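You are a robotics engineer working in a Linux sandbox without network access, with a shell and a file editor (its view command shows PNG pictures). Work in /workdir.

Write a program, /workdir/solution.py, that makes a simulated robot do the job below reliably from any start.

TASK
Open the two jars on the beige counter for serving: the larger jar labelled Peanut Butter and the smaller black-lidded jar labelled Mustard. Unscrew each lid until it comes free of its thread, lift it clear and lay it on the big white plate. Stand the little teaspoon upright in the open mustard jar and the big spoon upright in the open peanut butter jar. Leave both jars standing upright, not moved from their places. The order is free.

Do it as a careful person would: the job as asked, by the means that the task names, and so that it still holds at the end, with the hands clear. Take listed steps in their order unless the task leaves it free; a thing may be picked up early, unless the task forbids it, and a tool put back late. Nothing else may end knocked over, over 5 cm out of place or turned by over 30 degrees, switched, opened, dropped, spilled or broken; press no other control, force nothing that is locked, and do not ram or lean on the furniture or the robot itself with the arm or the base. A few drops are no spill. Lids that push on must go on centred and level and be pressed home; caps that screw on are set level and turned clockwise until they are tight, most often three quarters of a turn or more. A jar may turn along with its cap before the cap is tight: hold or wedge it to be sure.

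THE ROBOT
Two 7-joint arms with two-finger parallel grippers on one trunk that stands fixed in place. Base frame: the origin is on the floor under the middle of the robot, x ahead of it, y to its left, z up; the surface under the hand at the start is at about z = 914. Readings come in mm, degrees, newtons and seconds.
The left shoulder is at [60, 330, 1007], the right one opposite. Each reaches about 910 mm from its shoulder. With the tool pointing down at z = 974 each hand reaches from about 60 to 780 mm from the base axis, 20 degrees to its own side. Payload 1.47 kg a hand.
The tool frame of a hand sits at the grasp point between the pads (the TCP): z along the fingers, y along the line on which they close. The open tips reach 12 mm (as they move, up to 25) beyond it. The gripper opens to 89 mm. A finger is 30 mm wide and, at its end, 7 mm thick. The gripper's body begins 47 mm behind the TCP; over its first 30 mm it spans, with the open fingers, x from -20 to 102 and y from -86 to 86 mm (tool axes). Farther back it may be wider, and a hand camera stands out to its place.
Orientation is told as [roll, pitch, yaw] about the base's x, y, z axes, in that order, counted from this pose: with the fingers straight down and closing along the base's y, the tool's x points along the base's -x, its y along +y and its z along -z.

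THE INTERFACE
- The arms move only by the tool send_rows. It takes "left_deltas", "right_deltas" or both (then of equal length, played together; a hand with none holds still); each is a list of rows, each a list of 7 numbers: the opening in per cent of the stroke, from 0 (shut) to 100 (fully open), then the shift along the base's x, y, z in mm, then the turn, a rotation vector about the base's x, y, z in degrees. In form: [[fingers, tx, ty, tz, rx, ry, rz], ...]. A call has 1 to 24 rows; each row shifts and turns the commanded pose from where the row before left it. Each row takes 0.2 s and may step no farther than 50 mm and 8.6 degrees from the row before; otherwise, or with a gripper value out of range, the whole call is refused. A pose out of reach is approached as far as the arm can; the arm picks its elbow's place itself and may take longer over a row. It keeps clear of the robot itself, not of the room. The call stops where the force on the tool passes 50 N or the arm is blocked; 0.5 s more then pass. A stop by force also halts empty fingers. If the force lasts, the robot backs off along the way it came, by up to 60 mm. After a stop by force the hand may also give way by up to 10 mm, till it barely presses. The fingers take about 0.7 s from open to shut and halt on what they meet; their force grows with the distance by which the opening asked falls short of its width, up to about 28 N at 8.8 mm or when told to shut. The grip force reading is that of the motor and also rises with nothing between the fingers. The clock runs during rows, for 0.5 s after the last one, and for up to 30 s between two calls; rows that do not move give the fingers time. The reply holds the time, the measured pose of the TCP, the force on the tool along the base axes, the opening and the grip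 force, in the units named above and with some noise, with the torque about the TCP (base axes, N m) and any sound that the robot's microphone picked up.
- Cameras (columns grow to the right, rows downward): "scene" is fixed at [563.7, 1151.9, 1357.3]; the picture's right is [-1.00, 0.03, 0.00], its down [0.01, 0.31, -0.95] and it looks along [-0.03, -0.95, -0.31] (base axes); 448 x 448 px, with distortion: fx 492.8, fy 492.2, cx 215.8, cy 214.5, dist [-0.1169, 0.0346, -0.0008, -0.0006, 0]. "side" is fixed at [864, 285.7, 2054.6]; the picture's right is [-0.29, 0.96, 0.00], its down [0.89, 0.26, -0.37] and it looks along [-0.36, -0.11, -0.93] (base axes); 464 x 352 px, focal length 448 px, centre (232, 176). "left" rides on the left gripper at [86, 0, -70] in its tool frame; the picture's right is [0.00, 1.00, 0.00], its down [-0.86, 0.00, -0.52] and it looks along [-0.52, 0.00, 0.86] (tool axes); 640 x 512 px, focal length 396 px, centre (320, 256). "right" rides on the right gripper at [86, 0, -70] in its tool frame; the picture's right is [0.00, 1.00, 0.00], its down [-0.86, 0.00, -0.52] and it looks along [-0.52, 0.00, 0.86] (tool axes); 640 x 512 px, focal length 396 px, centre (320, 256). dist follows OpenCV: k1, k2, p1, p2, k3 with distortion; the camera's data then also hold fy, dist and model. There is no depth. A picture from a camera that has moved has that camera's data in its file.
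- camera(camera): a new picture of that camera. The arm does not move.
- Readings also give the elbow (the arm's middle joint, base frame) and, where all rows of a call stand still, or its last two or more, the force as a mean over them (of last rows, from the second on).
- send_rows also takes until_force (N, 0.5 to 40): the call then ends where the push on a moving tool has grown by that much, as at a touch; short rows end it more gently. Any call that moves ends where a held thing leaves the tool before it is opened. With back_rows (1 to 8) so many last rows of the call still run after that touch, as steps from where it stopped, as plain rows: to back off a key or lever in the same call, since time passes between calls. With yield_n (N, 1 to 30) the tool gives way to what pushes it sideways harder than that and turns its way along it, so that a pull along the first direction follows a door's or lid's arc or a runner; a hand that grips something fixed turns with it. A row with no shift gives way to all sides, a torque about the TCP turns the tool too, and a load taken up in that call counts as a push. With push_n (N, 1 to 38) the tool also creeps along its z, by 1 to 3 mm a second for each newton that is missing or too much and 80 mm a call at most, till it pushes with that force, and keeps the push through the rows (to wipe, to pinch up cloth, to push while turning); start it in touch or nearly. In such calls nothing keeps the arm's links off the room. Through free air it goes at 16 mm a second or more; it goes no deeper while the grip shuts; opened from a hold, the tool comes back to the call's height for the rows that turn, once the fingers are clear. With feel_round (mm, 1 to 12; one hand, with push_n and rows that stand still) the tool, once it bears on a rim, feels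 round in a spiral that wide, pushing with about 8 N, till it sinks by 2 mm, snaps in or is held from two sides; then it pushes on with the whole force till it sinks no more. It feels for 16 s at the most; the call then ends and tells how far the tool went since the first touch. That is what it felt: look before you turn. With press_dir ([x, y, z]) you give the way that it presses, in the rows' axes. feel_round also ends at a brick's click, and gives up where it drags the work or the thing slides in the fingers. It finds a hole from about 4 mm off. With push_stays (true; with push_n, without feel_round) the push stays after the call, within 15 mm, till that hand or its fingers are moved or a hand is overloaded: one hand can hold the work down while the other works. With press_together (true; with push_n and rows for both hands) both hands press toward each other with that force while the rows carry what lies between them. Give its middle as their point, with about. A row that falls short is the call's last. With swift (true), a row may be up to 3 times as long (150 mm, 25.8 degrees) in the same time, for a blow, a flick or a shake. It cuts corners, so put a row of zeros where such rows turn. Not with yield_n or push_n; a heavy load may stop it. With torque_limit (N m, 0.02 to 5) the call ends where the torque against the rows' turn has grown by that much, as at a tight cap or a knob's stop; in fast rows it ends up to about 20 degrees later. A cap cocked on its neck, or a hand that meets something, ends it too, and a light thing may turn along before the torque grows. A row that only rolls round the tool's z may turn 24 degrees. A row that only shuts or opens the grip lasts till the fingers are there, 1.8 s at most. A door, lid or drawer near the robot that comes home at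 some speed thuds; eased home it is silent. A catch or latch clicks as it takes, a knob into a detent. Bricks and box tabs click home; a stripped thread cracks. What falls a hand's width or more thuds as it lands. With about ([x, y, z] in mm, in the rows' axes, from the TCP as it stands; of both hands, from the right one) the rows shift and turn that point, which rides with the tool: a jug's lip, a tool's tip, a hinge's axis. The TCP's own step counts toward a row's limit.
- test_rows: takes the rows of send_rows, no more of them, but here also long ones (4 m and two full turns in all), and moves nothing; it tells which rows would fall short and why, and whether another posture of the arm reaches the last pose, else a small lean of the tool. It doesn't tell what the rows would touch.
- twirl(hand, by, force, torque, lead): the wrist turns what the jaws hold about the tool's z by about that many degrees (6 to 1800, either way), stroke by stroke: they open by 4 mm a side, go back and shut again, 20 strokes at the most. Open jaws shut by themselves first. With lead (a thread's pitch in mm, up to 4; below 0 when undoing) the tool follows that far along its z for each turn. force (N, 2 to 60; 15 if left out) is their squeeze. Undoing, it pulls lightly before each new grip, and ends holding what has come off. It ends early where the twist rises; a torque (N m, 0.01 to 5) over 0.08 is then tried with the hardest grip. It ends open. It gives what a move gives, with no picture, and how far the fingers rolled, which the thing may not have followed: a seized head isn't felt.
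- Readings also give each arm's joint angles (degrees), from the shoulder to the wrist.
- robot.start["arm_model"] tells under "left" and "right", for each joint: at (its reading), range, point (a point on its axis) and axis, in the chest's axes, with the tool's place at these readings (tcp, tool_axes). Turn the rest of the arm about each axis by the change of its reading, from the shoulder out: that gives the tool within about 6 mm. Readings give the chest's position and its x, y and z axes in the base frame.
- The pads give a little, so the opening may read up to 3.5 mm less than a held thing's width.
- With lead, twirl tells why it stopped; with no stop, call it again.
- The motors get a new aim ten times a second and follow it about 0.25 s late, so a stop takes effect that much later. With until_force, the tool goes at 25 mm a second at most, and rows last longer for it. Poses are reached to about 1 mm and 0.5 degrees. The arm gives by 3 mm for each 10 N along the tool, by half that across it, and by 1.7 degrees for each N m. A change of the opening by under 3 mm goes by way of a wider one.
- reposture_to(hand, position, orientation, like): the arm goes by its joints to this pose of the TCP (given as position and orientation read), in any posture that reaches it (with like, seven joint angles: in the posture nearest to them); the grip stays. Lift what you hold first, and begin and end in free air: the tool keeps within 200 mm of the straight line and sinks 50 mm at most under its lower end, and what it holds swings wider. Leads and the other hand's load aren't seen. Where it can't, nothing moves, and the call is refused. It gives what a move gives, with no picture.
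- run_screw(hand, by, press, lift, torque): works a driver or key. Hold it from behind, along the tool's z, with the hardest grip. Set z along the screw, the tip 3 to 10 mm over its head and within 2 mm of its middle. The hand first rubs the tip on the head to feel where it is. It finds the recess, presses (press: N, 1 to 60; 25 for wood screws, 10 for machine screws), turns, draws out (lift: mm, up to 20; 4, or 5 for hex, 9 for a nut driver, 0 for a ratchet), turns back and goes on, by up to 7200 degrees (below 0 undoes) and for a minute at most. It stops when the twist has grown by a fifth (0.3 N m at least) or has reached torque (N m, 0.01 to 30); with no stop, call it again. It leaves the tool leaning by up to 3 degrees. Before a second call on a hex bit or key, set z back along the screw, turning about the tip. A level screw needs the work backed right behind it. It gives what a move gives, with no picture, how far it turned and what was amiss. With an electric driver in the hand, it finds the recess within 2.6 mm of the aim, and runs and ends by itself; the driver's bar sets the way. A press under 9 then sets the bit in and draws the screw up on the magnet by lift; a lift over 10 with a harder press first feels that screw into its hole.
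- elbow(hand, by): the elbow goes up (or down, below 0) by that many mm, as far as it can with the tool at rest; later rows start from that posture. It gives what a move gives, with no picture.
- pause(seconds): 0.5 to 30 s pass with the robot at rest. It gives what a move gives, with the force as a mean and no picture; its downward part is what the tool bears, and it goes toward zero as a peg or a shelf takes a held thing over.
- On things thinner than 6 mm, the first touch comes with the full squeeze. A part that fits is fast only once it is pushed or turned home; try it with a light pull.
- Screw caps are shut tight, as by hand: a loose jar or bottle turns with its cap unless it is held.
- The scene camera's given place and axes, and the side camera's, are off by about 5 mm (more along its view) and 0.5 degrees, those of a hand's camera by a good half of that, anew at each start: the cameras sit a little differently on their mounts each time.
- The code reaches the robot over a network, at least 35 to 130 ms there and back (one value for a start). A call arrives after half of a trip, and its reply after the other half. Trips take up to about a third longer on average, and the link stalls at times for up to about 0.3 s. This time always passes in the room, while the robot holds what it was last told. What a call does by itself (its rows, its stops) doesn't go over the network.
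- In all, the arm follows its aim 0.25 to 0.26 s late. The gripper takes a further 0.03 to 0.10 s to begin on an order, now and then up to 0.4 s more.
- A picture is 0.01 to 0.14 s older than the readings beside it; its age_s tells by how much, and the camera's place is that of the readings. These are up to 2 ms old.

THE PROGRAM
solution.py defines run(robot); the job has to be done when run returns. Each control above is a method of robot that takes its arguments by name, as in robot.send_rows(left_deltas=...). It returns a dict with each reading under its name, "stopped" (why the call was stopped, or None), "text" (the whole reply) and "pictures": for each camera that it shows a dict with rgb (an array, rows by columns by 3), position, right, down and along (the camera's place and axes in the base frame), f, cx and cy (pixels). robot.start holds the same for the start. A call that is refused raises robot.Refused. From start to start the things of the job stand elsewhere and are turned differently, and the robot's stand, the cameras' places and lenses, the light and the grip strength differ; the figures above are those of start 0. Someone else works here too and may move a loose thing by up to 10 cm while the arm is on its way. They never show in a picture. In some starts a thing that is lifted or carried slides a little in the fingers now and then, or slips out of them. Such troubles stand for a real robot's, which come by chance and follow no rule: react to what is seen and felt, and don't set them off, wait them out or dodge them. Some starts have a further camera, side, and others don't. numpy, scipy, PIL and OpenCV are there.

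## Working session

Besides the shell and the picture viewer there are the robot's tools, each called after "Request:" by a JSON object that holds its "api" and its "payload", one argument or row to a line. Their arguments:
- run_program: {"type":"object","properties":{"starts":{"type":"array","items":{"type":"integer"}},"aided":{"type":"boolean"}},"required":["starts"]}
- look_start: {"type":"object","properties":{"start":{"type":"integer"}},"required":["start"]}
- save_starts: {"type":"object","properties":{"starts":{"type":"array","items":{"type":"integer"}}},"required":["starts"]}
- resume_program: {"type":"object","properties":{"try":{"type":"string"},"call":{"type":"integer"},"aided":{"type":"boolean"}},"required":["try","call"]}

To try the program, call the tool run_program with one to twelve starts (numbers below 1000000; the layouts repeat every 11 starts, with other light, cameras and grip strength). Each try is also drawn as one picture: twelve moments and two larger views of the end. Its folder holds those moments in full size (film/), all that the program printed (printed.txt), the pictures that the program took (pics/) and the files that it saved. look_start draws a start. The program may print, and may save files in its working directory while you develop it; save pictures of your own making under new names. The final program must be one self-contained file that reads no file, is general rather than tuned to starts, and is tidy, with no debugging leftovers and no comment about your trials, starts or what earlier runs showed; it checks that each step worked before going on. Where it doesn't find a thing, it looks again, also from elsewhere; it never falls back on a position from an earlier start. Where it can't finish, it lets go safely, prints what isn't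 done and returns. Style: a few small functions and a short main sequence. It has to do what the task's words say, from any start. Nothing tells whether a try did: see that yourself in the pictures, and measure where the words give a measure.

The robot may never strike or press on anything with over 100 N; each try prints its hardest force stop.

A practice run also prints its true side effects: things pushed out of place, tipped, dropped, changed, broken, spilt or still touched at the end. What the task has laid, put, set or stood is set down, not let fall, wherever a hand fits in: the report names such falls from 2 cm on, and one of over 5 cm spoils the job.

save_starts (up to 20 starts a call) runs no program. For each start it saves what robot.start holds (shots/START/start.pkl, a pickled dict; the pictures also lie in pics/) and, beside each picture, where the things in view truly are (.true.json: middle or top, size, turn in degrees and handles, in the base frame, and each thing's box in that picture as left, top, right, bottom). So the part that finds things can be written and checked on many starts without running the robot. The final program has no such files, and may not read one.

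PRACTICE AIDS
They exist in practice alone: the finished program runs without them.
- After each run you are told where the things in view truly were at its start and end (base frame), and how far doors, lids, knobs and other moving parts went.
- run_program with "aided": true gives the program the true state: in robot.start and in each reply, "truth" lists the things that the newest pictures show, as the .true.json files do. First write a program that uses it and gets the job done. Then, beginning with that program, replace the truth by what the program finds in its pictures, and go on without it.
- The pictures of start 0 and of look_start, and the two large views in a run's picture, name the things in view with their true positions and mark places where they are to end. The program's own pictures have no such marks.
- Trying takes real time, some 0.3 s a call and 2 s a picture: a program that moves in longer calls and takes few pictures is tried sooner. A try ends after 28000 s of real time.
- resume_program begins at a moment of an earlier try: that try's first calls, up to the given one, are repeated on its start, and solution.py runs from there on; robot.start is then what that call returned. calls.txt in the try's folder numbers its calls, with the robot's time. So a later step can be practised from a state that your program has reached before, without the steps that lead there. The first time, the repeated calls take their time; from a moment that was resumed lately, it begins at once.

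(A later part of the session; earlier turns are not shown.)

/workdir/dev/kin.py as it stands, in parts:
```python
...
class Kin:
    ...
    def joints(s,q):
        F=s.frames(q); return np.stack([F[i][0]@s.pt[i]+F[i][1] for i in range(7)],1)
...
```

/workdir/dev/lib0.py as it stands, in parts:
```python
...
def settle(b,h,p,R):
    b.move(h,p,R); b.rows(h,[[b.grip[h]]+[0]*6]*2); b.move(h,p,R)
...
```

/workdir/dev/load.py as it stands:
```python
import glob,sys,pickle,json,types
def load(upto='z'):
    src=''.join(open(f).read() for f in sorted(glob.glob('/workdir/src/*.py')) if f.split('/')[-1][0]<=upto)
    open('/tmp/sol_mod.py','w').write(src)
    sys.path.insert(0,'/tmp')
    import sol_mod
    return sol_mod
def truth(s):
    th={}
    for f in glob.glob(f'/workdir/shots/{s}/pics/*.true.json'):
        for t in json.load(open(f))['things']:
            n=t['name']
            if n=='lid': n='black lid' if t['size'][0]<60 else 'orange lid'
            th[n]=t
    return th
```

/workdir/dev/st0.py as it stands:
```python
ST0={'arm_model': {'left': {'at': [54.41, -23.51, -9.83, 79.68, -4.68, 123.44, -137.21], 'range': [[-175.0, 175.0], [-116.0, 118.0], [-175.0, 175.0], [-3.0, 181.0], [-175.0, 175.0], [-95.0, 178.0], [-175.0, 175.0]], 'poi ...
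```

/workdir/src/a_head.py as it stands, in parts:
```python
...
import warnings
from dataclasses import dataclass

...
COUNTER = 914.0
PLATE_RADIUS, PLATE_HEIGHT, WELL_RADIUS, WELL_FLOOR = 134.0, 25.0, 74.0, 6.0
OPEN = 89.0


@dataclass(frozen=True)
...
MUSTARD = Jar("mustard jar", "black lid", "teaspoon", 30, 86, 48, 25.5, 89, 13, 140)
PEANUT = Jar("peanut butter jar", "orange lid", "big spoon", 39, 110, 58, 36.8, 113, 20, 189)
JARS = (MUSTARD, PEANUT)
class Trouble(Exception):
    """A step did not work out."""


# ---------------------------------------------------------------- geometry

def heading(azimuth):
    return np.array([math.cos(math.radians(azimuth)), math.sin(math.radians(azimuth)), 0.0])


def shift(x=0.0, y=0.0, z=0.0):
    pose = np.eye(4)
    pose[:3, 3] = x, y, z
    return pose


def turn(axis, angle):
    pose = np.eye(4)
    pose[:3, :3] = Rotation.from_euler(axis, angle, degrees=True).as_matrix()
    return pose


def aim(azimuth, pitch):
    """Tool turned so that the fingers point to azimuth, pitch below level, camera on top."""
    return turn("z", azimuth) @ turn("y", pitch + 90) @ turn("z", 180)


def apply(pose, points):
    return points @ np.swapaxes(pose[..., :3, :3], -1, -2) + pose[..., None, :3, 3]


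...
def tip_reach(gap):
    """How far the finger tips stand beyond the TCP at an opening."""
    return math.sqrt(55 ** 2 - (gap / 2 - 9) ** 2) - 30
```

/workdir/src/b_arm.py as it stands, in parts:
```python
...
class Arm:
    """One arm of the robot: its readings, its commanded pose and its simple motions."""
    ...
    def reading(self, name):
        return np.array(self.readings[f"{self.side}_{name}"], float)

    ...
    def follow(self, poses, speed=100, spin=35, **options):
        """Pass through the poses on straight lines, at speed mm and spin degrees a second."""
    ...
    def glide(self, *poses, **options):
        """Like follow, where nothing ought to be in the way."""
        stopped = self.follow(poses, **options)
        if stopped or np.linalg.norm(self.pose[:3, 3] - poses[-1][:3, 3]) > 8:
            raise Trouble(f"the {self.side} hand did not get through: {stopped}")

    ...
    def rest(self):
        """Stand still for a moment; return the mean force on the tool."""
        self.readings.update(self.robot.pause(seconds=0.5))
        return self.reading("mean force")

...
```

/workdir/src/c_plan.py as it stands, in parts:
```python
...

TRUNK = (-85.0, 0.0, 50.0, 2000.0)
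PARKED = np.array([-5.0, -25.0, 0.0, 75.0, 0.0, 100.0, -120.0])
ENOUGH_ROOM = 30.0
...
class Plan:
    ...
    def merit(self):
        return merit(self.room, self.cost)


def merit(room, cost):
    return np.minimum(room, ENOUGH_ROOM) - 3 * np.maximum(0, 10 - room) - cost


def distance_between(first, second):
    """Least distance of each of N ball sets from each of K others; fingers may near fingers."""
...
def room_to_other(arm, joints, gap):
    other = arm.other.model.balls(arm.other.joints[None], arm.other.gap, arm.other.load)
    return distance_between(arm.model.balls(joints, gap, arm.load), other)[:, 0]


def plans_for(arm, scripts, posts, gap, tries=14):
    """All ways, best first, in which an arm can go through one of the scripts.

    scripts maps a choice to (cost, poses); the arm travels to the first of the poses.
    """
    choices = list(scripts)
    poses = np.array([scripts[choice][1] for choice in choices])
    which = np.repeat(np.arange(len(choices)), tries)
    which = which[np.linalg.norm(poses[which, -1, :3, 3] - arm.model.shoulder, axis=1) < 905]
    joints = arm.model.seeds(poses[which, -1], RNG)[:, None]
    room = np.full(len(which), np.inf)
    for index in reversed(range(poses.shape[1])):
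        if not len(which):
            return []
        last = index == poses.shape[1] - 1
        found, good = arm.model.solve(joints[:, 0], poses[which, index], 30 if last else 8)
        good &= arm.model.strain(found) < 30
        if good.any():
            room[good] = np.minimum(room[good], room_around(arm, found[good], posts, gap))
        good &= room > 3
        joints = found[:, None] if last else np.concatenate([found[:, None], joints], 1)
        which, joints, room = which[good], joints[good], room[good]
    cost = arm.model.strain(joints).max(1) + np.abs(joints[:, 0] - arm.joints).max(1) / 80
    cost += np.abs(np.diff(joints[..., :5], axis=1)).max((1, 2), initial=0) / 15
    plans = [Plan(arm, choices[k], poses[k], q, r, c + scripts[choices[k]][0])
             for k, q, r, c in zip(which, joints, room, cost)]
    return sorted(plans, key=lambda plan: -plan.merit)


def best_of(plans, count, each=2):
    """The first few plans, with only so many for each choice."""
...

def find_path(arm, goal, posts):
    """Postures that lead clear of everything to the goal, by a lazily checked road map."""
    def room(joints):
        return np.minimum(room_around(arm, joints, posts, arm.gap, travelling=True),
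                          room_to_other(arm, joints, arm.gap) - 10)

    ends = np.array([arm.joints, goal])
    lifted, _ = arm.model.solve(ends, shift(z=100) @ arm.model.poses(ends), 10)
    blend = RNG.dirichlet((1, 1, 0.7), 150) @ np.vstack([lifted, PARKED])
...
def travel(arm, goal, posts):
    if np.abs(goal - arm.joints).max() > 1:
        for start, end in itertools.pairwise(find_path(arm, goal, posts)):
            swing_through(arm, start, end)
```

Request:
{"api": "resume_program", "payload": {
  "try": "011_start0",
  "call": 87,
  "aided": true
}}

```text
start 0: the program ran to its end; ended at 211 s after 75 calls; force stops 0; side effects: none; picture: runs/015_start0/film.png
truly, at the start (base frame, mm): peanut butter jar middle [521.0, 149.0, 969.0], turned -130.0 degrees; dinner plate middle [736.0, 91.0, 926.0], turned 0.0 degrees; mustard jar middle [407.0, -148.0, 957.0], turned 129.0 degrees; teaspoon middle [487.0, -46.0, 921.0], turned 21.0 degrees; spoon middle [629.0, 481.0, 923.0], turned 67.0 degrees; lid middle [407.0, -148.0, 997.0], turned 129.0 degrees; lid middle [521.0, 149.0, 1017.0], turned -130.0 degrees
truly, at the end (base frame, mm): peanut butter jar middle [521.0, 149.0, 969.0], turned -130.0 degrees; dinner plate middle [736.0, 91.0, 926.0], turned 0.0 degrees; mustard jar middle [407.0, -147.0, 957.0], turned 129.0 degrees; teaspoon middle [409.0, -132.0, 986.0], turned -100.0 degrees; spoon middle [629.0, 481.0, 923.0], turned 67.0 degrees; lid middle [691.0, 111.0, 927.0], turned 89.0 degrees; lid middle [521.0, 149.0, 1017.0], turned -130.0 degrees; salt shaker middle [682.0, -200.0, 958.0], turned -90.0 degrees
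truly, parts that move: towel drawer slides from 0 (shut) to 380 (open) mm: 0 at the start, 0 to 0 on the way, 0 at the end; utensil drawer slides from 0 (shut) to 380 (open) mm: 0 at the start, 0 to 0 on the way, 0 at the end; cutlery drawer slides from 0 (shut) to 380 (open) mm: 0 at the start, 0 to 0 on the way, 0 at the end
touch [457.12542635 -57.46777439 939.        ] t 118.7 right [456.8, -57.2, 939.0] [0.2, 0.0, 21.0] F [0.1, -0.4, 0.4] M [-0.01, 0.01, 0.01] gap 25.7 0.0 stop stopped in row 11 (right hand): the force on the tool changed by as much as was asked; the
grip t 119.7 right [456.8, -57.1, 939.1] [0.2, 0.0, 21.0] F [-0.8, 0.8, -0.3] M [-0.02, -0.03, 0.01] gap 8.8 27.6 stop 
[('teas', [487.0, -45.0, 921.0], 21.0, 2, [913.0, 929.0])]
up t 122.0 right [456.4, -57.4, 1039.0] [0.2, 0.0, 21.0] F [-0.5, 0.0, -0.2] M [0.0, 0.03, 0.0] gap 8.8 28.2 stop 
[('teas', [487.0, -46.0, 1021.0], 21.0, 2, [1013.0, 1029.0])]
[-102.    0.   19.]
over t 128.5 right [404.2, -165.7, 1117.6] [-161.1, 89.9, 98.7] F [0.0, -0.3, 0.0] M [-0.01, 0.0, -0.01] gap 8.8 28.2 stop 
[('teas', [407.0, -148.0, 1085.0], 122.0, 90, [1015.0, 1155.0])]
[('teas', [407.0, -148.0, 1085.0], 120.0, 90, [1015.0, 1155.0])]
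in t 136.6 right [402.4, -165.1, 1055.8] [-176.8, 89.9, 83.0] F [-0.9, 0.4, -0.4] M [-0.04, 0.01, 0.0] gap 8.8 27.6 stop 
[('teas', [406.0, -147.0, 1023.0], 112.0, 90, [954.0, 1093.0])] [('must', [407.0, -147.0, 957.0], 129.0, 0, [914.0, 1000.0])]
in t 141.7 right [404.2, -155.4, 1020.8] [1.8, 87.0, -98.2] F [0.1, -0.5, 0.5] M [0.0, 0.01, -0.01] gap 8.8 27.9 stop stopped in row 22 (right hand): the force on the tool changed by as much as was asked; the
[('teas', [407.0, -139.0, 988.0], -99.0, 87, [917.0, 1058.0])] [('must', [407.0, -147.0, 957.0], 129.0, 0, [914.0, 1000.0])]
[-0.06 -0.14  0.13]
[('teas', [409.0, -132.0, 986.0], -100.0, 80, [916.0, 1057.0])]
[('teas', [409.0, -132.0, 986.0], -100.0, 80, [916.0, 1057.0])]
[('teas', [409.0, -132.0, 986.0], -100.0, 80, [916.0, 1057.0])] [('must', [407.0, -147.0, 957.0], 129.0, 0, [914.0, 1000.0])]
[('teas', [409.0, -132.0, 986.0], -100.0, 80, [916.0, 1057.0])]
[('teas', [409.0, -132.0, 986.0], -100.0, 80, [916.0, 1057.0])]
40 [[728.56225627 130.85954416 920.18290687]] [-0.43  0.12  0.03]
60 [[725.36225627 149.55954416 919.98290687]] [-0.16  0.08  0.08]
70 [[723.94482093 159.49173524 920.10956035]] [ 0.18  0.2  -0.05]
76 [[723.26225627 165.15954416 920.68290687]] [ 0.19 -1.29  0.21]
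82 [[721.81669424 172.35151035 927.10144558]] [ 0.41 -1.25  0.49]
88 [[720.89913255 177.58367914 931.32777562]] [ 0.15 -1.23  0.29]
96 [[719.00362019 186.09120177 934.16448539]] [-0.18 -0.44  0.44]
110 [[716.90047908 199.60934962 936.16448539]] [-0.1   0.09  0.51]
125 [[714.50362019 213.69120177 938.06448539]] [-0.14  0.03  0.52]
```

```bash
cd /workdir; python - <<'E'
import re
s=open('src/a_head.py').read()
s=s.replace("134.0, 25.0, 74.0, 6.0","134.0, 25.0, 79.0, 6.0").replace("OPEN = 89.0\n","OPEN = 89.0\nPLATE, SHAKER = \"plate\", \"shaker\"\n")
open('src/a_head.py','w').write(s)
s=open('src/c_plan.py').read()
s=s.replace("TRUNK = (-85.0, 0.0, 50.0, 2000.0)","TRUNK = (-100.0, 0.0, 45.0, 2000.0)").replace("PARKED = np.array([-5.0, -25.0, 0.0, 75.0, 0.0, 100.0, -120.0])","PARKED = np.array([-35.0, -25.0, 0.0, 75.0, 0.0, 100.0, -40.0])")
open('src/c_plan.py','w').write(s)
E
cat > src/e_scene.py <<'E'
# ---------------------------------------------------------------- the scene

CAMERA = shift(86, 0, -70) @ turn("y", -31.2)
SURVEY = ((620, 420), (660, 130), (620, -420), (660, -130))


class Scene:
    """The arms and what is known of the things on the counter.

    A place is (x, y) for a jar, the plate and the shaker, (x, y, height of its underside)
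    for a lid and (x, y, heading from handle to bowl) for a lying spoon.
    """

    def __init__(self, robot):
        readings = dict(robot.start)
        self.arms = left, right = Arm(robot, "left", readings), Arm(robot, "right", readings)
        left.other, right.other = right, left
        self.places = {}
        self.unscrewed, self.standing = set(), set()

    def place(self, name):
        if name not in self.places:
            raise Trouble(f"the {name} is not to be seen")
        return self.places[name]

    def posts(self, *but):
        """Upright cylinders (x, y, radius, top) around all things but the named ones."""
        sizes = {PLATE: (PLATE_RADIUS, PLATE_HEIGHT), SHAKER: (26, 90)}
        posts = []
        for jar in JARS:
            sticks_out = jar.spoon_length - jar.rim if jar in self.standing else 0
            sizes[jar.name] = jar.radius + 0.35 * sticks_out, jar.lid_top + sticks_out
            if jar.lid in self.places:
                sizes[jar.lid] = jar.lid_radius, self.places[jar.lid][2] + jar.lid_height
            if jar.spoon in self.places and jar.spoon not in but:
                posts += [(x, y, radius, 16) for x, y, _, radius in
                          spoon_balls(jar, spoon_frame(self.places[jar.spoon]))]
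        posts += [(*self.places[name][:2], *size) for name, size in sizes.items()
                  if name in self.places and name not in but]
        return np.reshape(posts, (-1, 4))

    def go_to(self, plan, make_room=True):
        """Bring an arm to the start of its plan, after the other has got out of the way."""
        arm = plan.arm
        if make_room and room_to_other(arm, plan.joints, OPEN).min() < 80:
            travel(arm.other, PARKED, self.posts())
        travel(arm, plan.joints[0], self.posts())

    def views(self, arms, point, distance, directions):
        """Plans that aim a hand camera at a point; directions maps (azimuth, slant) to a cost."""
        scripts = {(azimuth, slant): (cost, [shift(*point) @ aim(azimuth, 90 - slant)
                                             @ shift(z=-distance) @ np.linalg.inv(CAMERA)])
                   for (azimuth, slant), cost in directions.items()}
        plans = [plan for arm in arms for plan in plans_for(arm, scripts, self.posts(), OPEN, 6)]
        return sorted(plans, key=lambda plan: -plan.merit)

    def look_down(self, spot, distance, azimuths=range(0, 360, 30)):
        directions = {(azimuth, slant): slant / 4 for azimuth in azimuths for slant in (0, 15, 30)}
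        arms = sorted(self.arms, key=lambda arm: math.dist(arm.model.shoulder[:2], spot))[:1]
        plan = first_of(self.views(arms, (*spot, COUNTER), distance, directions), "look")
        self.go_to(plan)
        return take_picture(plan.arm)

    def survey(self):
        """Look over the whole counter and find everything anew."""
        pictures = [self.look_down(spot, 480, (-15, 0, 15)) for spot in SURVEY]
        self.places = find_all(pictures)

    def confirm(self, picture, name):
        """Measure a thing's place once more; it has to be about where it was taken to be."""
        place = find_near(picture, name, self.places[name])
        if place is None or math.dist(place[:2], self.places[name][:2]) > 15:
            raise Trouble(f"the {name} is no longer where it was")
        self.places[name] = place
        return place

    def on_jar(self, jar):
        return self.place(jar.lid)[2] > PLATE_HEIGHT

    def on_plate(self, jar):
        aside = math.dist(self.place(jar.lid)[:2], self.place(PLATE))
        return not self.on_jar(jar) and aside + jar.lid_radius < WELL_RADIUS + 12


E
cat > src/f_skills.py <<'E'
# ---------------------------------------------------------------- picking and placing

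HOVER = 90
AZIMUTHS = range(0, 360, 15)


def from_above(pose):
    return [shift(z=HOVER) @ pose, shift(z=HOVER / 3) @ pose, pose]


def lid_grip(jar, place, azimuth, pitch):
    """Pose that pinches a lid's rim with the lowest corner of the fingers at its underside."""
    slope = math.cos(math.radians(pitch))
    inward = min(15, 3 / max(abs(slope), 0.01))
    middle = shift(place[0], place[1], COUNTER + place[2] + 1.5 + inward * abs(slope))
    return (middle @ aim(azimuth, pitch)
            @ shift(math.copysign(15 - inward, slope), 0, -tip_reach(2 * jar.lid_radius)))


def feel_to(arm, pose, beyond=0, slack=4):
    """Go gently to a pose, or down beyond it till the tool touches; it has to end near it."""
    arm.follow([shift(z=-beyond) @ pose], speed=20, until_force=3)
    if np.linalg.norm(arm.pose[:3, 3] - pose[:3, 3]) > slack:
        raise Trouble(f"the {arm.side} hand met something on its way")


def close_on(arm, name, width):
    if abs(arm.grip(0) - width) > 4.5:
        raise Trouble(f"the {arm.side} hand has no proper hold of the {name}")


def pick_up(arm, name, grip, width, load, beyond=0):
    """Take a thing from above; it has to come up without effort."""
    try:
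        arm.grip(width + 18)
        arm.glide(shift(z=25) @ grip)
        arm.settle(shift(z=25) @ grip)
        feel_to(arm, grip, beyond)
        close_on(arm, name, width)
        low = arm.commanded
        if arm.follow([shift(z=16) @ low], speed=15, until_force=2.5):
            arm.follow([low], speed=15, until_force=3)
            raise Stuck(f"the {name} did not come up")
    except Trouble:
        let_go(arm, shift(z=HOVER) @ grip, width + 18)
        raise
    arm.load = np.column_stack([apply(np.linalg.inv(grip), load[:, :3]), load[:, 3]])
    arm.glide(shift(z=HOVER) @ grip)


def put_down(arm, pose, slack=8):
    """Lower what the hand holds till it rests, and let go of it."""
    arm.glide(shift(z=25) @ pose)
    feel_to(arm, pose, beyond=slack + 4, slack=slack)
    let_go(arm, shift(z=HOVER) @ pose, arm.gap + 12)


def let_go(arm, away, opening):
    arm.grip(opening)
    arm.load = ()
    arm.follow([away], speed=80)
    arm.grip(OPEN)


@contextmanager
def carrying(scene, name, plan, grip, width, load, beyond=0):
    """Pick a thing up, and put it back should its errand fail."""
    arm = plan.arm
    try:
        pick_up(arm, name, grip, width, load, beyond)
        del scene.places[name]
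        yield
    except Trouble:
        if len(arm.load) and arm.grip(0) > 1:
            arm.follow([shift(z=HOVER) @ arm.commanded])
            travel(arm, plan.joints[0], scene.posts(name))
            put_down(arm, grip, slack=20)
        raise


# ---------------------------------------------------------------- the lids

STROKE = 60
PITCH_OF_THREAD = 4


def holding(jar, place, azimuth, pitch):
    """Poses that bring the open hand round a jar from the side."""
    grip = shift(*place[:2], COUNTER + jar.hold_height) @ aim(azimuth, pitch) @ shift(z=-5)
    return [shift(z=50) @ grip @ shift(z=-75), grip @ shift(z=-75), grip @ shift(z=-38), grip]


def turning(jar, place, azimuth, pitch):
    """The pose above a lid, then those of one stroke."""
    stroke = [lid_grip(jar, place, azimuth + angle, pitch)
              for angle in np.linspace(-STROKE / 2, STROKE / 2, 5)]
    return [shift(z=HOVER) @ stroke[0], *stroke]


def plan_unscrewing(scene, jar):
    """The best pair of plans: one arm holds the jar, the other turns its lid."""
    place, posts = scene.place(jar.lid), scene.posts(jar.name, jar.lid)
    holds = {(azimuth, pitch): (pitch / 8, holding(jar, place, azimuth, pitch))
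             for azimuth in AZIMUTHS for pitch in (10, 16, 24)}
    turns = {(azimuth, pitch): (abs(pitch - 90) / 8, turning(jar, place, azimuth, pitch))
             for azimuth in AZIMUTHS for pitch in (60, 75, 90, 105, 120)}
    pairs = []
    for arm in scene.arms:
        holders = best_of(plans_for(arm, holds, posts, OPEN), 60)
        turners = best_of(plans_for(arm.other, turns, posts, OPEN, 8), 100)
        if not holders or not turners:
            continue
        room = np.min([distance_between(
            arm.model.balls(np.array([plan.joints[a] for plan in holders]), OPEN),
            arm.other.model.balls(np.array([plan.joints[b] for plan in turners]), OPEN))
            for a, b in ((0, 0), (3, 0), (3, 1), (3, 3), (3, 5))], axis=0)
        pairs += [(merit(room[a, b], 0) + holders[a].merit + turners[b].merit,
                   holders[a], turners[b]) for a, b in np.argwhere(room > 3)]
    return first_of(sorted(pairs, key=lambda pair: -pair[0]), f"unscrew the {jar.lid}")[1:]


def turn_till_free(arm, jar, stroke):
    """Turn a lid anticlockwise, stroke by stroke, till it follows a light pull."""
    width = 2 * jar.lid_radius
    for count in range(18):
        rise = PITCH_OF_THREAD * STROKE / 360 * np.linspace(count, count + 1, len(stroke))
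        poses = [shift(z=min(up, 4)) @ pose for up, pose in zip(rise, stroke)]
        arm.grip(width + 14)
        arm.glide(*poses[::-1] if count else poses[:1], spin=42)
        close_on(arm, jar.lid, width)
        arm.glide(*poses[1:], spin=30 if count else 15)
        if (count + 1) * STROKE >= 270:
            bound = arm.follow([shift(z=6) @ poses[-1]], speed=6, until_force=4)
            arm.follow([poses[-1]], speed=15)
            if not bound:
                return
    raise Trouble(f"the {jar.lid} does not come free")


def unscrew(scene, jar):
    """Hold a jar with one hand and unscrew its lid with the other; it stays on the neck."""
    hold, twist = plan_unscrewing(scene, jar)
    holder, turner = hold.arm, twist.arm
    travel(turner, PARKED, scene.posts())
    scene.go_to(hold)
    scene.go_to(twist, make_room=False)
    approach = holding(jar, scene.confirm(take_picture(turner), jar.lid), *hold.choice)
    with ExitStack() as afterwards:
        holder.glide(approach[1])
        afterwards.callback(holder.follow, [approach[0]])
        afterwards.callback(let_go, holder, approach[1], OPEN)
        feel_to(holder, approach[-1])
        close_on(holder, jar.name, 2 * jar.radius)
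        above, *stroke = turning(jar, scene.confirm(take_picture(turner), jar.lid), *twist.choice)
        afterwards.callback(lambda: let_go(turner, shift(z=HOVER) @ turner.commanded, OPEN))
        turner.glide(shift(z=25) @ stroke[0])
        feel_to(turner, stroke[0])
        turn_till_free(turner, jar, stroke)
    scene.unscrewed.add(jar)


def plan_laying(scene, jar):
    """The best pair of plans: one arm takes a lid and lays it level in the plate's well."""
    place, plate, gap = scene.place(jar.lid), scene.place(PLATE), 2 * jar.lid_radius + 14
    others = scene.posts(PLATE, jar.lid)
    spots = [plate + (WELL_RADIUS - jar.lid_radius - 6) * heading(angle)[:2]
             for angle in range(0, 360, 30)]
    spots = [(*spot, WELL_FLOOR) for spot in spots
             if (cdist([spot], others[:, :2])[0] - others[:, 2] > jar.lid_radius + 10).all()]
    under = (jar.name,) if scene.on_jar(jar) else (PLATE,) if place[2] else ()
    pairs = []
    for arm, pitch in itertools.product(scene.arms, (90, 75, 60, 45, 35)):
        outward = plate - arm.model.shoulder[:2]
        outward = math.degrees(math.atan2(outward[1], outward[0]))
        lays = {(spot, azimuth, pitch): (abs((spot[:2] - plate) @ heading(azimuth)[:2]) / 10,
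                                         from_above(lid_grip(jar, spot, azimuth, pitch)))
                for spot in spots for azimuth in outward + np.arange(-60, 61, 30)}
        takes = {(azimuth, pitch): (0, from_above(lid_grip(jar, place, azimuth, pitch)))
                 for azimuth in AZIMUTHS}
        for lay in plans_for(arm, lays, others, gap, 6)[:1]:
            for take in plans_for(arm, takes, scene.posts(jar.lid, *under), gap, 6)[:1]:
                pairs.append((take.merit + lay.merit - (90 - pitch) / 6, take, lay))
    return first_of(sorted(pairs, key=lambda pair: -pair[0]), f"lay down the {jar.lid}")[1:]


def lay_lid(scene, jar):
    """Take a loose lid to the plate."""
    take, lay = plan_laying(scene, jar)
    scene.go_to(take)
    place = scene.confirm(take_picture(take.arm), jar.lid)
    load = np.array([[*place[:2], COUNTER + place[2] + jar.lid_height / 2, jar.lid_radius]])
    grip = lid_grip(jar, place, *take.choice)
    with carrying(scene, jar.lid, take, grip, 2 * jar.lid_radius, load):
        scene.go_to(lay)
        expected = scene.place(PLATE)
        moved = scene.confirm(take_picture(lay.arm), PLATE) - expected
        put_down(lay.arm, shift(*moved) @ lay.poses[-1])
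    scene.places[jar.lid] = np.add(lay.choice[0], (*moved, 0))
    scene.confirm(take_picture(lay.arm), jar.lid)


def open_jar(scene, jar):
    if scene.on_jar(jar) and jar not in scene.unscrewed:
        unscrew(scene, jar)
    if not scene.on_plate(jar):
        try:
            lay_lid(scene, jar)
        except Stuck:
            scene.unscrewed.discard(jar)
            raise


# ---------------------------------------------------------------- the spoons

JAR_FLOOR = 4


def handle_grip(jar):
    """Tool pose in a spoon's frame that leaves enough of it free to reach the jar's floor."""
    middle = jar.spoon_length / 2 - (jar.rim - JAR_FLOOR) - 6 - 15
    return shift(middle, 0, tip_reach(18)) @ aim(180, 90)


def neck_grip(side, pitch, roll):
    """Tool pose in a spoon's frame that pinches its neck with the hand leaning."""
    pose = turn("x", roll) @ aim(side, pitch) @ shift(z=-tip_reach(18))
    corners = [(x, y, tip_reach(18)) for x in (-15, 15) for y in (-10, 10)]
    return shift(z=-apply(pose, np.array(corners))[:, 2].min()) @ pose


def standing(jar, place, azimuth, grip):
    """Poses that lower a spoon into a jar, leaning a little away from the hand, and leave it."""
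    tip = shift(jar.spoon_length / 2, 0, 0.045 * jar.spoon_length)
    stages = ((0, jar.rim + 50, 0), (0, jar.rim + 10, 0), (0, jar.rim - 0.33 * jar.spoon_length, 0),
              (jar.radius / 5, JAR_FLOOR + 8, 3), (jar.radius / 5, JAR_FLOOR, 3))
    poses = [shift(*place, COUNTER + height) @ shift(*aside * heading(azimuth))
             @ aim(azimuth, lean) @ aim(180, 90).T @ np.linalg.inv(tip) @ grip
             for aside, height, lean in stages]
    return [*poses, shift(z=15) @ poses[-1] @ shift(z=-80)]


def plan_standing(scene, jar, arm):
    scripts = {azimuth: (0, standing(jar, scene.place(jar.name), azimuth, handle_grip(jar)))
               for azimuth in AZIMUTHS}
    return plans_for(arm, scripts, scene.posts(jar.name, jar.spoon), 30)


def plan_taking(scene, jar, arms, places):
    """Plans, best first, that take a spoon by its handle; places maps a place to a cost."""
    scripts = {place: (cost, from_above(spoon_frame(place) @ handle_grip(jar)))
               for place, cost in places.items()}
    plans = [plan for arm in arms for plan in plans_for(arm, scripts, scene.posts(jar.spoon), 30)]
    return sorted((plan for plan in plans if plan.merit > 0), key=lambda plan: -plan.merit)


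def plan_shifting(scene, jar, arms):
    """Plans that move a spoon to a free place from which one of the arms can take it."""
    place, posts = scene.place(jar.spoon), scene.posts(jar.spoon)
    places = {}
    for way, angle, spin in itertools.product((0, 80, 160, 240), range(0, 360, 30), (-50, 0, 50)):
        new = tuple(place + way * heading(angle) + (0, 0, spin))
        balls = spoon_balls(jar, spoon_frame(new))
        free = (cdist(balls[:, :2], posts[:, :2]) - posts[:, 2] - balls[:, 3:]).min()
        if free > 20 and (balls[:, 0] > 430).all() and abs(new[1]) < 540:
            places[new] = way / 40 + abs(spin) / 50
    grips = list(itertools.product((0, 180), range(60, 121, 15), range(-30, 31, 10)))
    pairs = []
    for arm, goal in itertools.product(scene.arms, best_of(plan_taking(scene, jar, arms, places),
                                                           4, each=1)):
        scripts = {grip: (abs(grip[1] - 90) / 8 + abs(grip[2]) / 4,
                          from_above(spoon_frame(place) @ neck_grip(*grip))) for grip in grips}
        for take in best_of(plans_for(arm, scripts, posts, 30, 6), 4, each=1):
            script = from_above(spoon_frame(goal.choice) @ neck_grip(*take.choice))
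            for lay in plans_for(arm, {goal.choice: (0, script)}, posts, 30)[:1]:
                pairs.append((goal.merit + take.merit + lay.merit, take, lay))
    return first_of(sorted(pairs, key=lambda pair: -pair[0]), f"reach the {jar.spoon}")[1:]


def taking_spoon(scene, jar, plan, grip, width):
    scene.go_to(plan)
    frame = spoon_frame(scene.confirm(take_picture(plan.arm), jar.spoon))
    return carrying(scene, jar.spoon, plan, frame @ grip, width, spoon_balls(jar, frame), beyond=4)


def shift_spoon(scene, jar, arms):
    """Move a spoon whose handle cannot be taken from straight above."""
    take, lay = plan_shifting(scene, jar, arms)
    with taking_spoon(scene, jar, take, neck_grip(*take.choice), 5.5):
        scene.go_to(lay)
        put_down(lay.arm, lay.poses[-1])
    scene.places[jar.spoon] = np.array(lay.choice)
    scene.confirm(take_picture(lay.arm), jar.spoon)


def watch_spoon(scene, jar, plan):
    """A picture, by the free hand, of a jar and the spoon that hangs above it."""
    directions = {(plan.choice + 180 + side * angle, slant): abs(angle - 75) / 10 + abs(slant - 45) / 8
                  for side in (-1, 1) for angle in range(30, 121, 15) for slant in (35, 45, 55)}
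    point = (*scene.place(jar.name), COUNTER + jar.rim + 25)
    eye = plan.arm.other
    views = [view for view in scene.views([eye], point, 290, directions)
             if room_to_other(eye, view.joints, OPEN)[0] > 50]
    scene.go_to(first_of(views, f"look at the {jar.name}"), make_room=False)
    return take_picture(eye)


def stand_spoon(scene, jar):
    """Take a spoon by its handle and stand it, bowl down, on the floor of its jar."""
    if scene.on_jar(jar):
        raise Trouble(f"the {jar.name} is still shut")
    arms = [arm for arm in scene.arms if plan_standing(scene, jar, arm)]
    if not plan_taking(scene, jar, arms, {tuple(scene.place(jar.spoon)): 0}):
        shift_spoon(scene, jar, arms)
    take = first_of(plan_taking(scene, jar, arms, {tuple(scene.place(jar.spoon)): 0}),
                    f"take the {jar.spoon}")
    arm = take.arm
    with taking_spoon(scene, jar, take, handle_grip(jar), jar.spoon_length / 17):
        stand = first_of(plan_standing(scene, jar, arm), f"reach the {jar.name}")
        scene.go_to(stand)
        picture = watch_spoon(scene, jar, stand)
        place = scene.confirm(picture, jar.name)
        grip = find_grip(picture, jar, arm.pose, handle_grip(jar))
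        _, mouth, inside, low, floor, away = standing(jar, place, stand.choice, grip)
        arm.glide(mouth, speed=50)
        arm.settle(mouth)
        feel_to(arm, inside)
        feel_to(arm, low)
        feel_to(arm, floor, beyond=10, slack=8)
        arm.grip(arm.gap + 6)
        let_go(arm, away, 32)
    scene.standing.add(jar)
    if not is_standing(take_picture(arm), jar, place):
        scene.standing.discard(jar)
        raise Trouble(f"the {jar.spoon} does not stand in the {jar.name}")


E
cat > src/g_main.py <<'E'
# ---------------------------------------------------------------- the job

def attempt(scene, step, jar, tries=4):
    """Do a step; after trouble, look everything over again and try once more."""
    for _ in range(tries):
        try:
            if not scene.places:
                scene.survey()
            return step(scene, jar)
        except Trouble as trouble:
            print(f"{trouble}; looking again")
            for arm in scene.arms:
                arm.load = ()
                arm.grip(OPEN)
            scene.survey()


def run(robot):
    scene = Scene(robot)
    for jar in (PEANUT, MUSTARD):
        attempt(scene, open_jar, jar)
    for jar in (MUSTARD, PEANUT):
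        attempt(scene, stand_spoon, jar)
    for arm in scene.arms:
        travel(arm, PARKED, scene.posts())
E
python - <<'E'
s=open('/workdir/src/a_head.py').read()
s=s.replace("from dataclasses import","from contextlib import ExitStack, contextmanager\nfrom dataclasses import")
s=s.replace('''    """A step did not work out."""
''','''    """A step did not work out."""


class Stuck(Trouble):
    """A thing did not come along when it was lifted."""
''')
s+='''def spoon_frame(place):
    """Frame on the counter under the middle of a lying spoon, with x toward its bowl."""
    return shift(place[0], place[1], COUNTER) @ turn("z", place[2])


def spoon_balls(jar, frame):
    balls = np.array([(-82, 0, 2, 12), (-50, 0, 4, 12), (-17, 0, 8, 12), (17, 0, 12, 12),
                      (52, 0, 8, 20), (76, 0, 8, 20)]) * jar.spoon_length / 189
    return np.column_stack([apply(frame, balls[:, :3]), balls[:, 3]])


'''
open('/workdir/src/a_head.py','w').write(s)
s=open('/workdir/src/c_plan.py').read()
s=s.replace('''def find_path(''','''def first_of(plans, purpose):
    if not plans:
        raise Trouble(f"there is no way to {purpose}")
    return plans[0]


def find_path(''')
s=s.replace('''    choices = list(scripts)
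''','''    choices = list(scripts)
    if not choices:
        return []
''')
open('/workdir/src/c_plan.py','w').write(s)
E
cat > dev/aided.py <<'E'
# ---- practice only: the true state stands in for the pictures
import pickle
LOG=[]
def truth_places(truth):
    out={}
    for t in truth:
        n=t['name']; c=t['centre']
        if n=='lid':
            jar=MUSTARD if max(t['size'])<60 else PEANUT
            h=c[2]-COUNTER-jar.lid_height/2
            out[jar.lid]=np.array([c[0],c[1],jar.lid_top-jar.lid_height+(3 if h>jar.lid_top-jar.lid_height+1.6 else 0) if h>40 else 6 if h>3 else 0],float)
        elif n in('spoon','teaspoon'):
            if t['tilt']<45 and c[2]<COUNTER+40: out['big spoon' if n=='spoon' else n]=np.array([c[0],c[1],t['yaw']],float)
        else: out[{'dinner plate':PLATE,'salt shaker':SHAKER}.get(n,n)]=np.array(c[:2],float)
    return out
def take_picture(arm):
    import inspect
    arm.rest()
    o=arm.robot.camera(camera=arm.side); p=dict(o['pictures'][arm.side]); p['truth']=o['truth']
    p['by']=[f.function for f in inspect.stack()[1:4]]; p['side']=arm.side
    p['readings']={k:v for k,v in arm.readings.items() if k.startswith(('left_','right_','time'))}
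    p['loads']={a.side:a.load for a in(arm,arm.other)}
    q=dict(p); q['png']=cv2.imencode('.png',q.pop('rgb'))[1]; LOG.append(q)
    pickle.dump({'model':{k:arm.robot.start[k] for k in('arm_model','chest position')},'log':LOG},open('log.pkl','wb'))
    return p
def find_all(pictures):
    out={}
    for p in pictures: out.update(truth_places(p['truth']))
    return out
def find_near(picture,name,place): return truth_places(picture['truth']).get(name)
def spoon_truth(picture,jar): return [t for t in picture['truth'] if t['name']==('spoon' if jar is PEANUT else 'teaspoon')]
def find_grip(picture,jar,pose,grip):
    for t in spoon_truth(picture,jar): print('   in hand off',apply(np.linalg.inv(pose),np.array([t['centre']]))[0]-apply(np.linalg.inv(grip),np.array([[0,0,.05*jar.spoon_length]]))[0],'tilt',t['tilt'])
    return grip
def is_standing(picture,jar,place):
    t=spoon_truth(picture,jar); print('   stands',[(x['centre'],x['tilt']) for x in t])
    return bool(t) and t[0]['tilt']>55
E
cat > dev/trace.py <<'E'
# ---- practice only: tracing
import time, os
def _short(v):
    if isinstance(v,Plan): return f'<{v.arm.side} {np.round(np.hstack([v.choice]) if not isinstance(v.choice,tuple) else np.hstack(v.choice)).tolist()} room {v.room:.0f} cost {v.cost:.1f}>'
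    if isinstance(v,Jar): return v.name
    if isinstance(v,Arm): return v.side
    if isinstance(v,str): return v
    if isinstance(v,(tuple,list)) and v and isinstance(v[0],Plan): return ' '.join(map(_short,v[:2]))
    return ''
_RD={}
def _wrap(name):
    f=globals()[name]
    def g(*a,**k):
        t=time.process_time()
        try: r=f(*a,**k)
        except Exception as e:
            print(f"[{_RD['r']['time']:.0f}] {name} {' '.join(map(_short,a))} !! {e!r}",flush=True); raise
        arm=[x for x in a if isinstance(x,Arm)]
        print(f"[{_RD['r']['time']:.0f}] {name} {' '.join(filter(None,map(_short,a)))} -> {_short(r)} cpu {time.process_time()-t:.1f}",(f"z {arm[0].pose[2,3]:.1f} gap {arm[0].gap}" if arm else ''),flush=True); return r
    globals()[name]=g
for _n in 'plan_unscrewing plan_laying plan_shifting unscrew lay_lid shift_spoon stand_spoon pick_up put_down turn_till_free'.split(): _wrap(_n)
_send=Arm.send
def _send2(self,rows,**k):
    s=_send(self,rows,**k)
    if s and 'as much as was asked' not in s: print('   STOP',self.side,s,self.reading('position'))
    elif s: print('   touch',self.side,self.reading('position'))
    if abs(sum(r[6] for r in rows))>40 and self.opening==0: print('   stroke M',self.reading('moment'),'F',self.reading('wrist_force'),'gap',self.gap,[(t['name'][:4],t['yaw'],t['centre']) for t in self.readings.get('truth',[]) if t['name'][:3] in('lid','mus','pea') and math.dist(t['centre'][:2],self.pose[:2,3])<40])
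    return s
Arm.send=_send2
_swing=Arm.swing
def _swing2(self,q):
    try: _swing(self,q)
    except self.robot.Refused as e: print('   REFUSED',self.side,self.joints.round(),q.round(),e); raise
    if np.abs(self.joints-q).max()>6: print('   swing off',self.side,q.round(),(self.joints-q).round())
Arm.swing=_swing2
_init=Scene.__init__
def _init2(self,robot):
    if 'arm_model' not in robot.start: robot.start.update(ST0)
    _init(self,robot); _RD['r']=self.arms[0].readings
Scene.__init__=_init2
E
cat > dev/plantest.py <<'E'
import sys,time; sys.path.insert(0,'dev')
from load import *
S=load('g'); import numpy as np
exec(open('dev/aided.py').read(),S.__dict__)
def sh(p): return f'<{p.arm.side[0]} {np.round(np.hstack(p.choice) if isinstance(p.choice,tuple) else p.choice).tolist()} r{p.room:.0f} c{p.cost:.0f}>'
shakers={}
for s in map(int,sys.argv[1:]):
    st=pickle.load(open(f'shots/{s}/start.pkl','rb'))
    class R: start=st
    sc=S.Scene(R); th=truth(s); th.update({k:v for k,v in truth((s+11)%22 if (s+11)%22<20 else s).items() if k not in th})
    sc.places=S.truth_places(th.values()); print('start',s)
    for jar in (S.PEANUT,S.MUSTARD):
        try:
            t=time.time(); h,w=S.plan_unscrewing(sc,jar)
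            room=min(S.distance_between(h.arm.model.balls(h.joints[-1:],89),w.arm.model.balls(w.joints,89))[0])
            print('  unscrew',jar.name,sh(h),sh(w),round(room),'%.1fs'%(time.time()-t))
        except S.Trouble as e: print('  !!',e)
        try:
            t=time.time(); h,w=S.plan_laying(sc,jar); print('  lay',sh(h),sh(w),'%.1fs'%(time.time()-t)); sc.places[jar.lid]=np.array(w.choice[0])
        except S.Trouble as e: print('  !!',e)
    for jar in S.JARS:
        try:
            t=time.time(); arms=[a for a in sc.arms if S.plan_standing(sc,jar,a)]
            P=S.plan_taking(sc,jar,arms,{tuple(sc.place(jar.spoon)):0})
            if not P:
                h,w=S.plan_shifting(sc,jar,arms); print('  shift',sc.place(jar.spoon),sh(h),sh(w)); sc.places[jar.spoon]=np.array(w.choice)
                P=S.plan_taking(sc,jar,arms,{tuple(sc.place(jar.spoon)):0})
            print('  spoon',jar.spoon,[a.side for a in arms],sh(P[0]),sh(S.plan_standing(sc,jar,P[0].arm)[0]),'%.1fs'%(time.time()-t))
            sc.standing.add(jar); del sc.places[jar.spoon]
        except S.Trouble as e: print('  !!',e)
E
OMP_NUM_THREADS=1 python dev/plantest.py 0 1 2 3 4 5 6 7 8 9 10
```

```text
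start 0
  unscrew peanut butter jar <l [270, 16] r29 c3> <r [90, 60] r51 c6> 19 5.5s
  lay <l [240, 75] r51 c1> <l [700.0, 91.0, 6.0, -79.0, 75.0] r48 c2> 3.7s
  unscrew mustard jar <r [90, 16] r19 c3> <l [270, 60] r51 c5> 17 5.6s
  lay <l [240, 60] r51 c1> <l [777.0, 67.0, 6.0, -19.0, 60.0] r32 c7> 1.8s
  spoon teaspoon ['left', 'right'] <l [487.0, -46.0, 21.0] r18 c1> <l 270 r37 c3> 0.8s
  spoon big spoon ['left', 'right'] <l [629.0, 481.0, 67.0] r33 c1> <l 270 r51 c2> 0.8s
start 1
  unscrew peanut butter jar <r [75, 16] r15 c4> <l [105, 105] r51 c8> 6 2.8s
  lay <l [75, 75] r51 c2> <l [671.0, 61.0, 6.0, 35.0, 75.0] r48 c2> 3.3s
  unscrew mustard jar <r [105, 16] r19 c3> <l [285, 60] r51 c7> 17 5.2s
  lay <r [105, 75] r51 c1> <r [665.0, -11.0, 6.0, 90.0, 75.0] r27 c6> 2.1s
  spoon teaspoon ['left', 'right'] <r [565.0, -275.0, 46.0] r33 c4> <r 90 r51 c2> 1.0s
  shift [801. 497. -90.] <l [180, 75, 20] r27 c8> <l [641.0, 497.0, -90.0] r27 c1>
  spoon big spoon ['left', 'right'] <l [641.0, 497.0, -90.0] r33 c1> <l 60 r51 c1> 2.9s
start 2
  unscrew peanut butter jar <l [330, 16] r29 c6> <r [150, 60] r51 c6> 19 5.8s
  lay <l [210, 75] r51 c1> <l [720.0, 45.0, 6.0, -51.0, 75.0] r48 c3> 4.0s
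  unscrew mustard jar <r [105, 16] r19 c4> <l [285, 60] r31 c6> 17 3.7s
  lay <l [255, 60] r39 c2> <l [792.0, 87.0, 6.0, 9.0, 60.0] r22 c7> 2.1s
  spoon teaspoon ['left', 'right'] <r [630.0, -485.0, 171.0] r33 c2> <r 90 r51 c2> 1.1s
  spoon big spoon ['left', 'right'] <l [536.0, 195.0, 104.0] r33 c1> <l 225 r51 c1> 1.1s
start 3
  unscrew peanut butter jar <r [0, 10] r19 c5> <l [0, 105] r51 c5> 24 4.5s
  lay <l [255, 60] r51 c1> <l [779.0, 148.0, 6.0, -42.0, 60.0] r47 c3> 3.0s
  unscrew mustard jar <l [270, 24] r33 c4> <r [270, 120] r51 c8> 12 4.7s
  lay <l [270, 35] r51 c1> <l [773.0, 220.0, 6.0, -72.0, 35.0] r27 c6> 1.3s
  spoon teaspoon ['left', 'right'] <r [419.0, -318.0, 35.0] r33 c4> <r 90 r51 c1> 1.2s
  spoon big spoon ['left', 'right'] <l [517.0, 549.0, 10.0] r33 c6> <l 285 r51 c2> 1.0s
start 4
  unscrew peanut butter jar <r [0, 10] r19 c5> <l [0, 105] r51 c5> 24 3.9s
  lay <l [300, 45] r51 c1> <l [861.0, 209.0, 6.0, -36.0, 45.0] r36 c3> 1.9s
  unscrew mustard jar <r [120, 16] r19 c3> <l [300, 60] r47 c5> 17 5.8s
  lay <l [300, 35] r37 c2> <l [855.0, 281.0, 6.0, -36.0, 35.0] r4 c6> 0.9s
  spoon teaspoon ['left', 'right'] <l [573.0, -97.0, 12.0] r33 c2> <l 45 r51 c4> 1.2s
  spoon big spoon ['left', 'right'] <l [521.0, 456.0, -90.0] r33 c3> <l 285 r51 c2> 0.9s
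start 5
  unscrew peanut butter jar <r [0, 10] r19 c5> <l [0, 105] r51 c5> 24 4.0s
  lay <l [240, 90] r51 c1> <l [593.0, 58.0, 6.0, -86.0, 90.0] r45 c2> 4.8s
  unscrew mustard jar <l [255, 16] r19 c3> <r [75, 60] r51 c6> 17 5.1s
  lay <r [90, 60] r51 c1> <r [676.0, 58.0, 6.0, 4.0, 60.0] r34 c7> 2.9s
  spoon teaspoon ['left', 'right'] <r [618.0, -211.0, 37.0] r15 c4> <r 75 r51 c2> 1.0s
  shift [ 772.  266. -168.] <l [180, 75, 0] r36 c5> <l [652.0, 474.0, -218.0] r36 c1>
  spoon big spoon ['left', 'right'] <l [652.0, 474.0, -218.0] r33 c2> <l 285 r51 c1> 3.3s
start 6
  unscrew peanut butter jar <r [345, 10] r19 c5> <l [345, 105] r51 c5> 24 4.6s
  lay <l [255, 75] r51 c1> <l [692.0, 90.0, 6.0, -80.0, 75.0] r48 c2> 3.9s
  unscrew mustard jar <r [90, 16] r19 c3> <l [270, 60] r51 c5> 17 6.3s
  lay <l [255, 60] r51 c1> <l [769.0, 66.0, 6.0, -20.0, 60.0] r32 c7> 2.3s
  spoon teaspoon ['left', 'right'] <r [708.0, -306.0, 76.0] r33 c4> <r 105 r51 c2> 1.1s
  spoon big spoon ['left', 'right'] <l [555.0, 311.0, -18.0] r32 c6> <l 270 r51 c2> 1.2s
start 7
  unscrew peanut butter jar <l [270, 16] r29 c3> <r [90, 60] r51 c6> 19 6.7s
  lay <l [180, 75] r51 c1> <l [728.0, 107.0, 6.0, -46.0, 75.0] r48 c3> 3.5s
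  unscrew mustard jar <r [75, 16] r19 c4> <l [255, 60] r51 c5> 17 7.0s
  lay <l [210, 60] r51 c1> <l [806.0, 125.0, 6.0, 14.0, 60.0] r34 c8> 1.9s
  spoon teaspoon ['left', 'right'] <r [572.0, -247.0, -25.0] r33 c1> <r 120 r51 c2> 1.0s
  shift [788. 434.  14.] <l [180, 120, 0] r33 c6> <l [719.0, 394.0, 64.0] r31 c1>
  spoon big spoon ['left', 'right'] <l [719.0, 394.0, 64.0] r33 c2> <l 255 r51 c2> 3.7s
start 8
  unscrew peanut butter jar <l [255, 16] r21 c3> <r [75, 60] r47 c6> 19 3.3s
  lay <r [75, 60] r47 c1> <r [650.0, 109.0, 6.0, 64.0, 60.0] r47 c2> 4.7s
  unscrew mustard jar <l [330, 16] r19 c8> <r [150, 60] r29 c6> 17 5.8s
  lay <l [255, 75] r33 c2> <l [705.0, 50.0, 6.0, -51.0, 75.0] r33 c7> 1.8s
  spoon teaspoon ['left', 'right'] <r [446.0, -499.0, 150.0] r33 c2> <r 90 r33 c2> 0.7s
  spoon big spoon ['left', 'right'] <l [611.0, 340.0, -25.0] r33 c4> <l 255 r38 c2> 0.7s
start 9
  unscrew peanut butter jar <r [90, 16] r29 c4> <l [270, 60] r51 c5> 19 5.6s
  lay <r [105, 45] r51 c1> <r [791.0, 48.0, 6.0, 55.0, 45.0] r42 c2> 2.5s
  unscrew mustard jar <l [345, 16] r19 c6> <r [345, 105] r51 c5> 12 3.0s
  lay <l [315, 45] r51 c4> <l [822.0, -18.0, 6.0, -51.0, 45.0] r14 c8> 1.5s
  spoon teaspoon ['left', 'right'] <r [685.0, -426.0, 16.0] r33 c4> <r 75 r51 c2> 1.0s
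  spoon big spoon ['left', 'right'] <l [522.0, 292.0, -129.0] r33 c3> <l 240 r51 c2> 1.1s
start 10
  unscrew peanut butter jar <r [120, 16] r29 c3> <l [300, 60] r51 c5> 19 4.1s
  lay <r [90, 60] r51 c2> <r [771.0, -20.0, 6.0, 53.0, 60.0] r47 c5> 2.4s
  unscrew mustard jar <r [165, 24] r33 c5> <l [165, 120] r51 c5> 12 5.1s
  lay <r [135, 45] r51 c1> <r [848.0, 4.0, 6.0, 23.0, 45.0] r21 c8> 1.7s
  shift [ 732. -381.  168.] <r [180, 75, 0] r36 c4> <r [652.0, -381.0, 218.0] r36 c2>
  spoon teaspoon ['left', 'right'] <r [652.0, -381.0, 218.0] r33 c2> <r 105 r51 c2> 3.0s
  spoon big spoon ['left', 'right'] <l [640.0, 327.0, 54.0] r23 c1> <l 270 r51 c2> 0.8s
```

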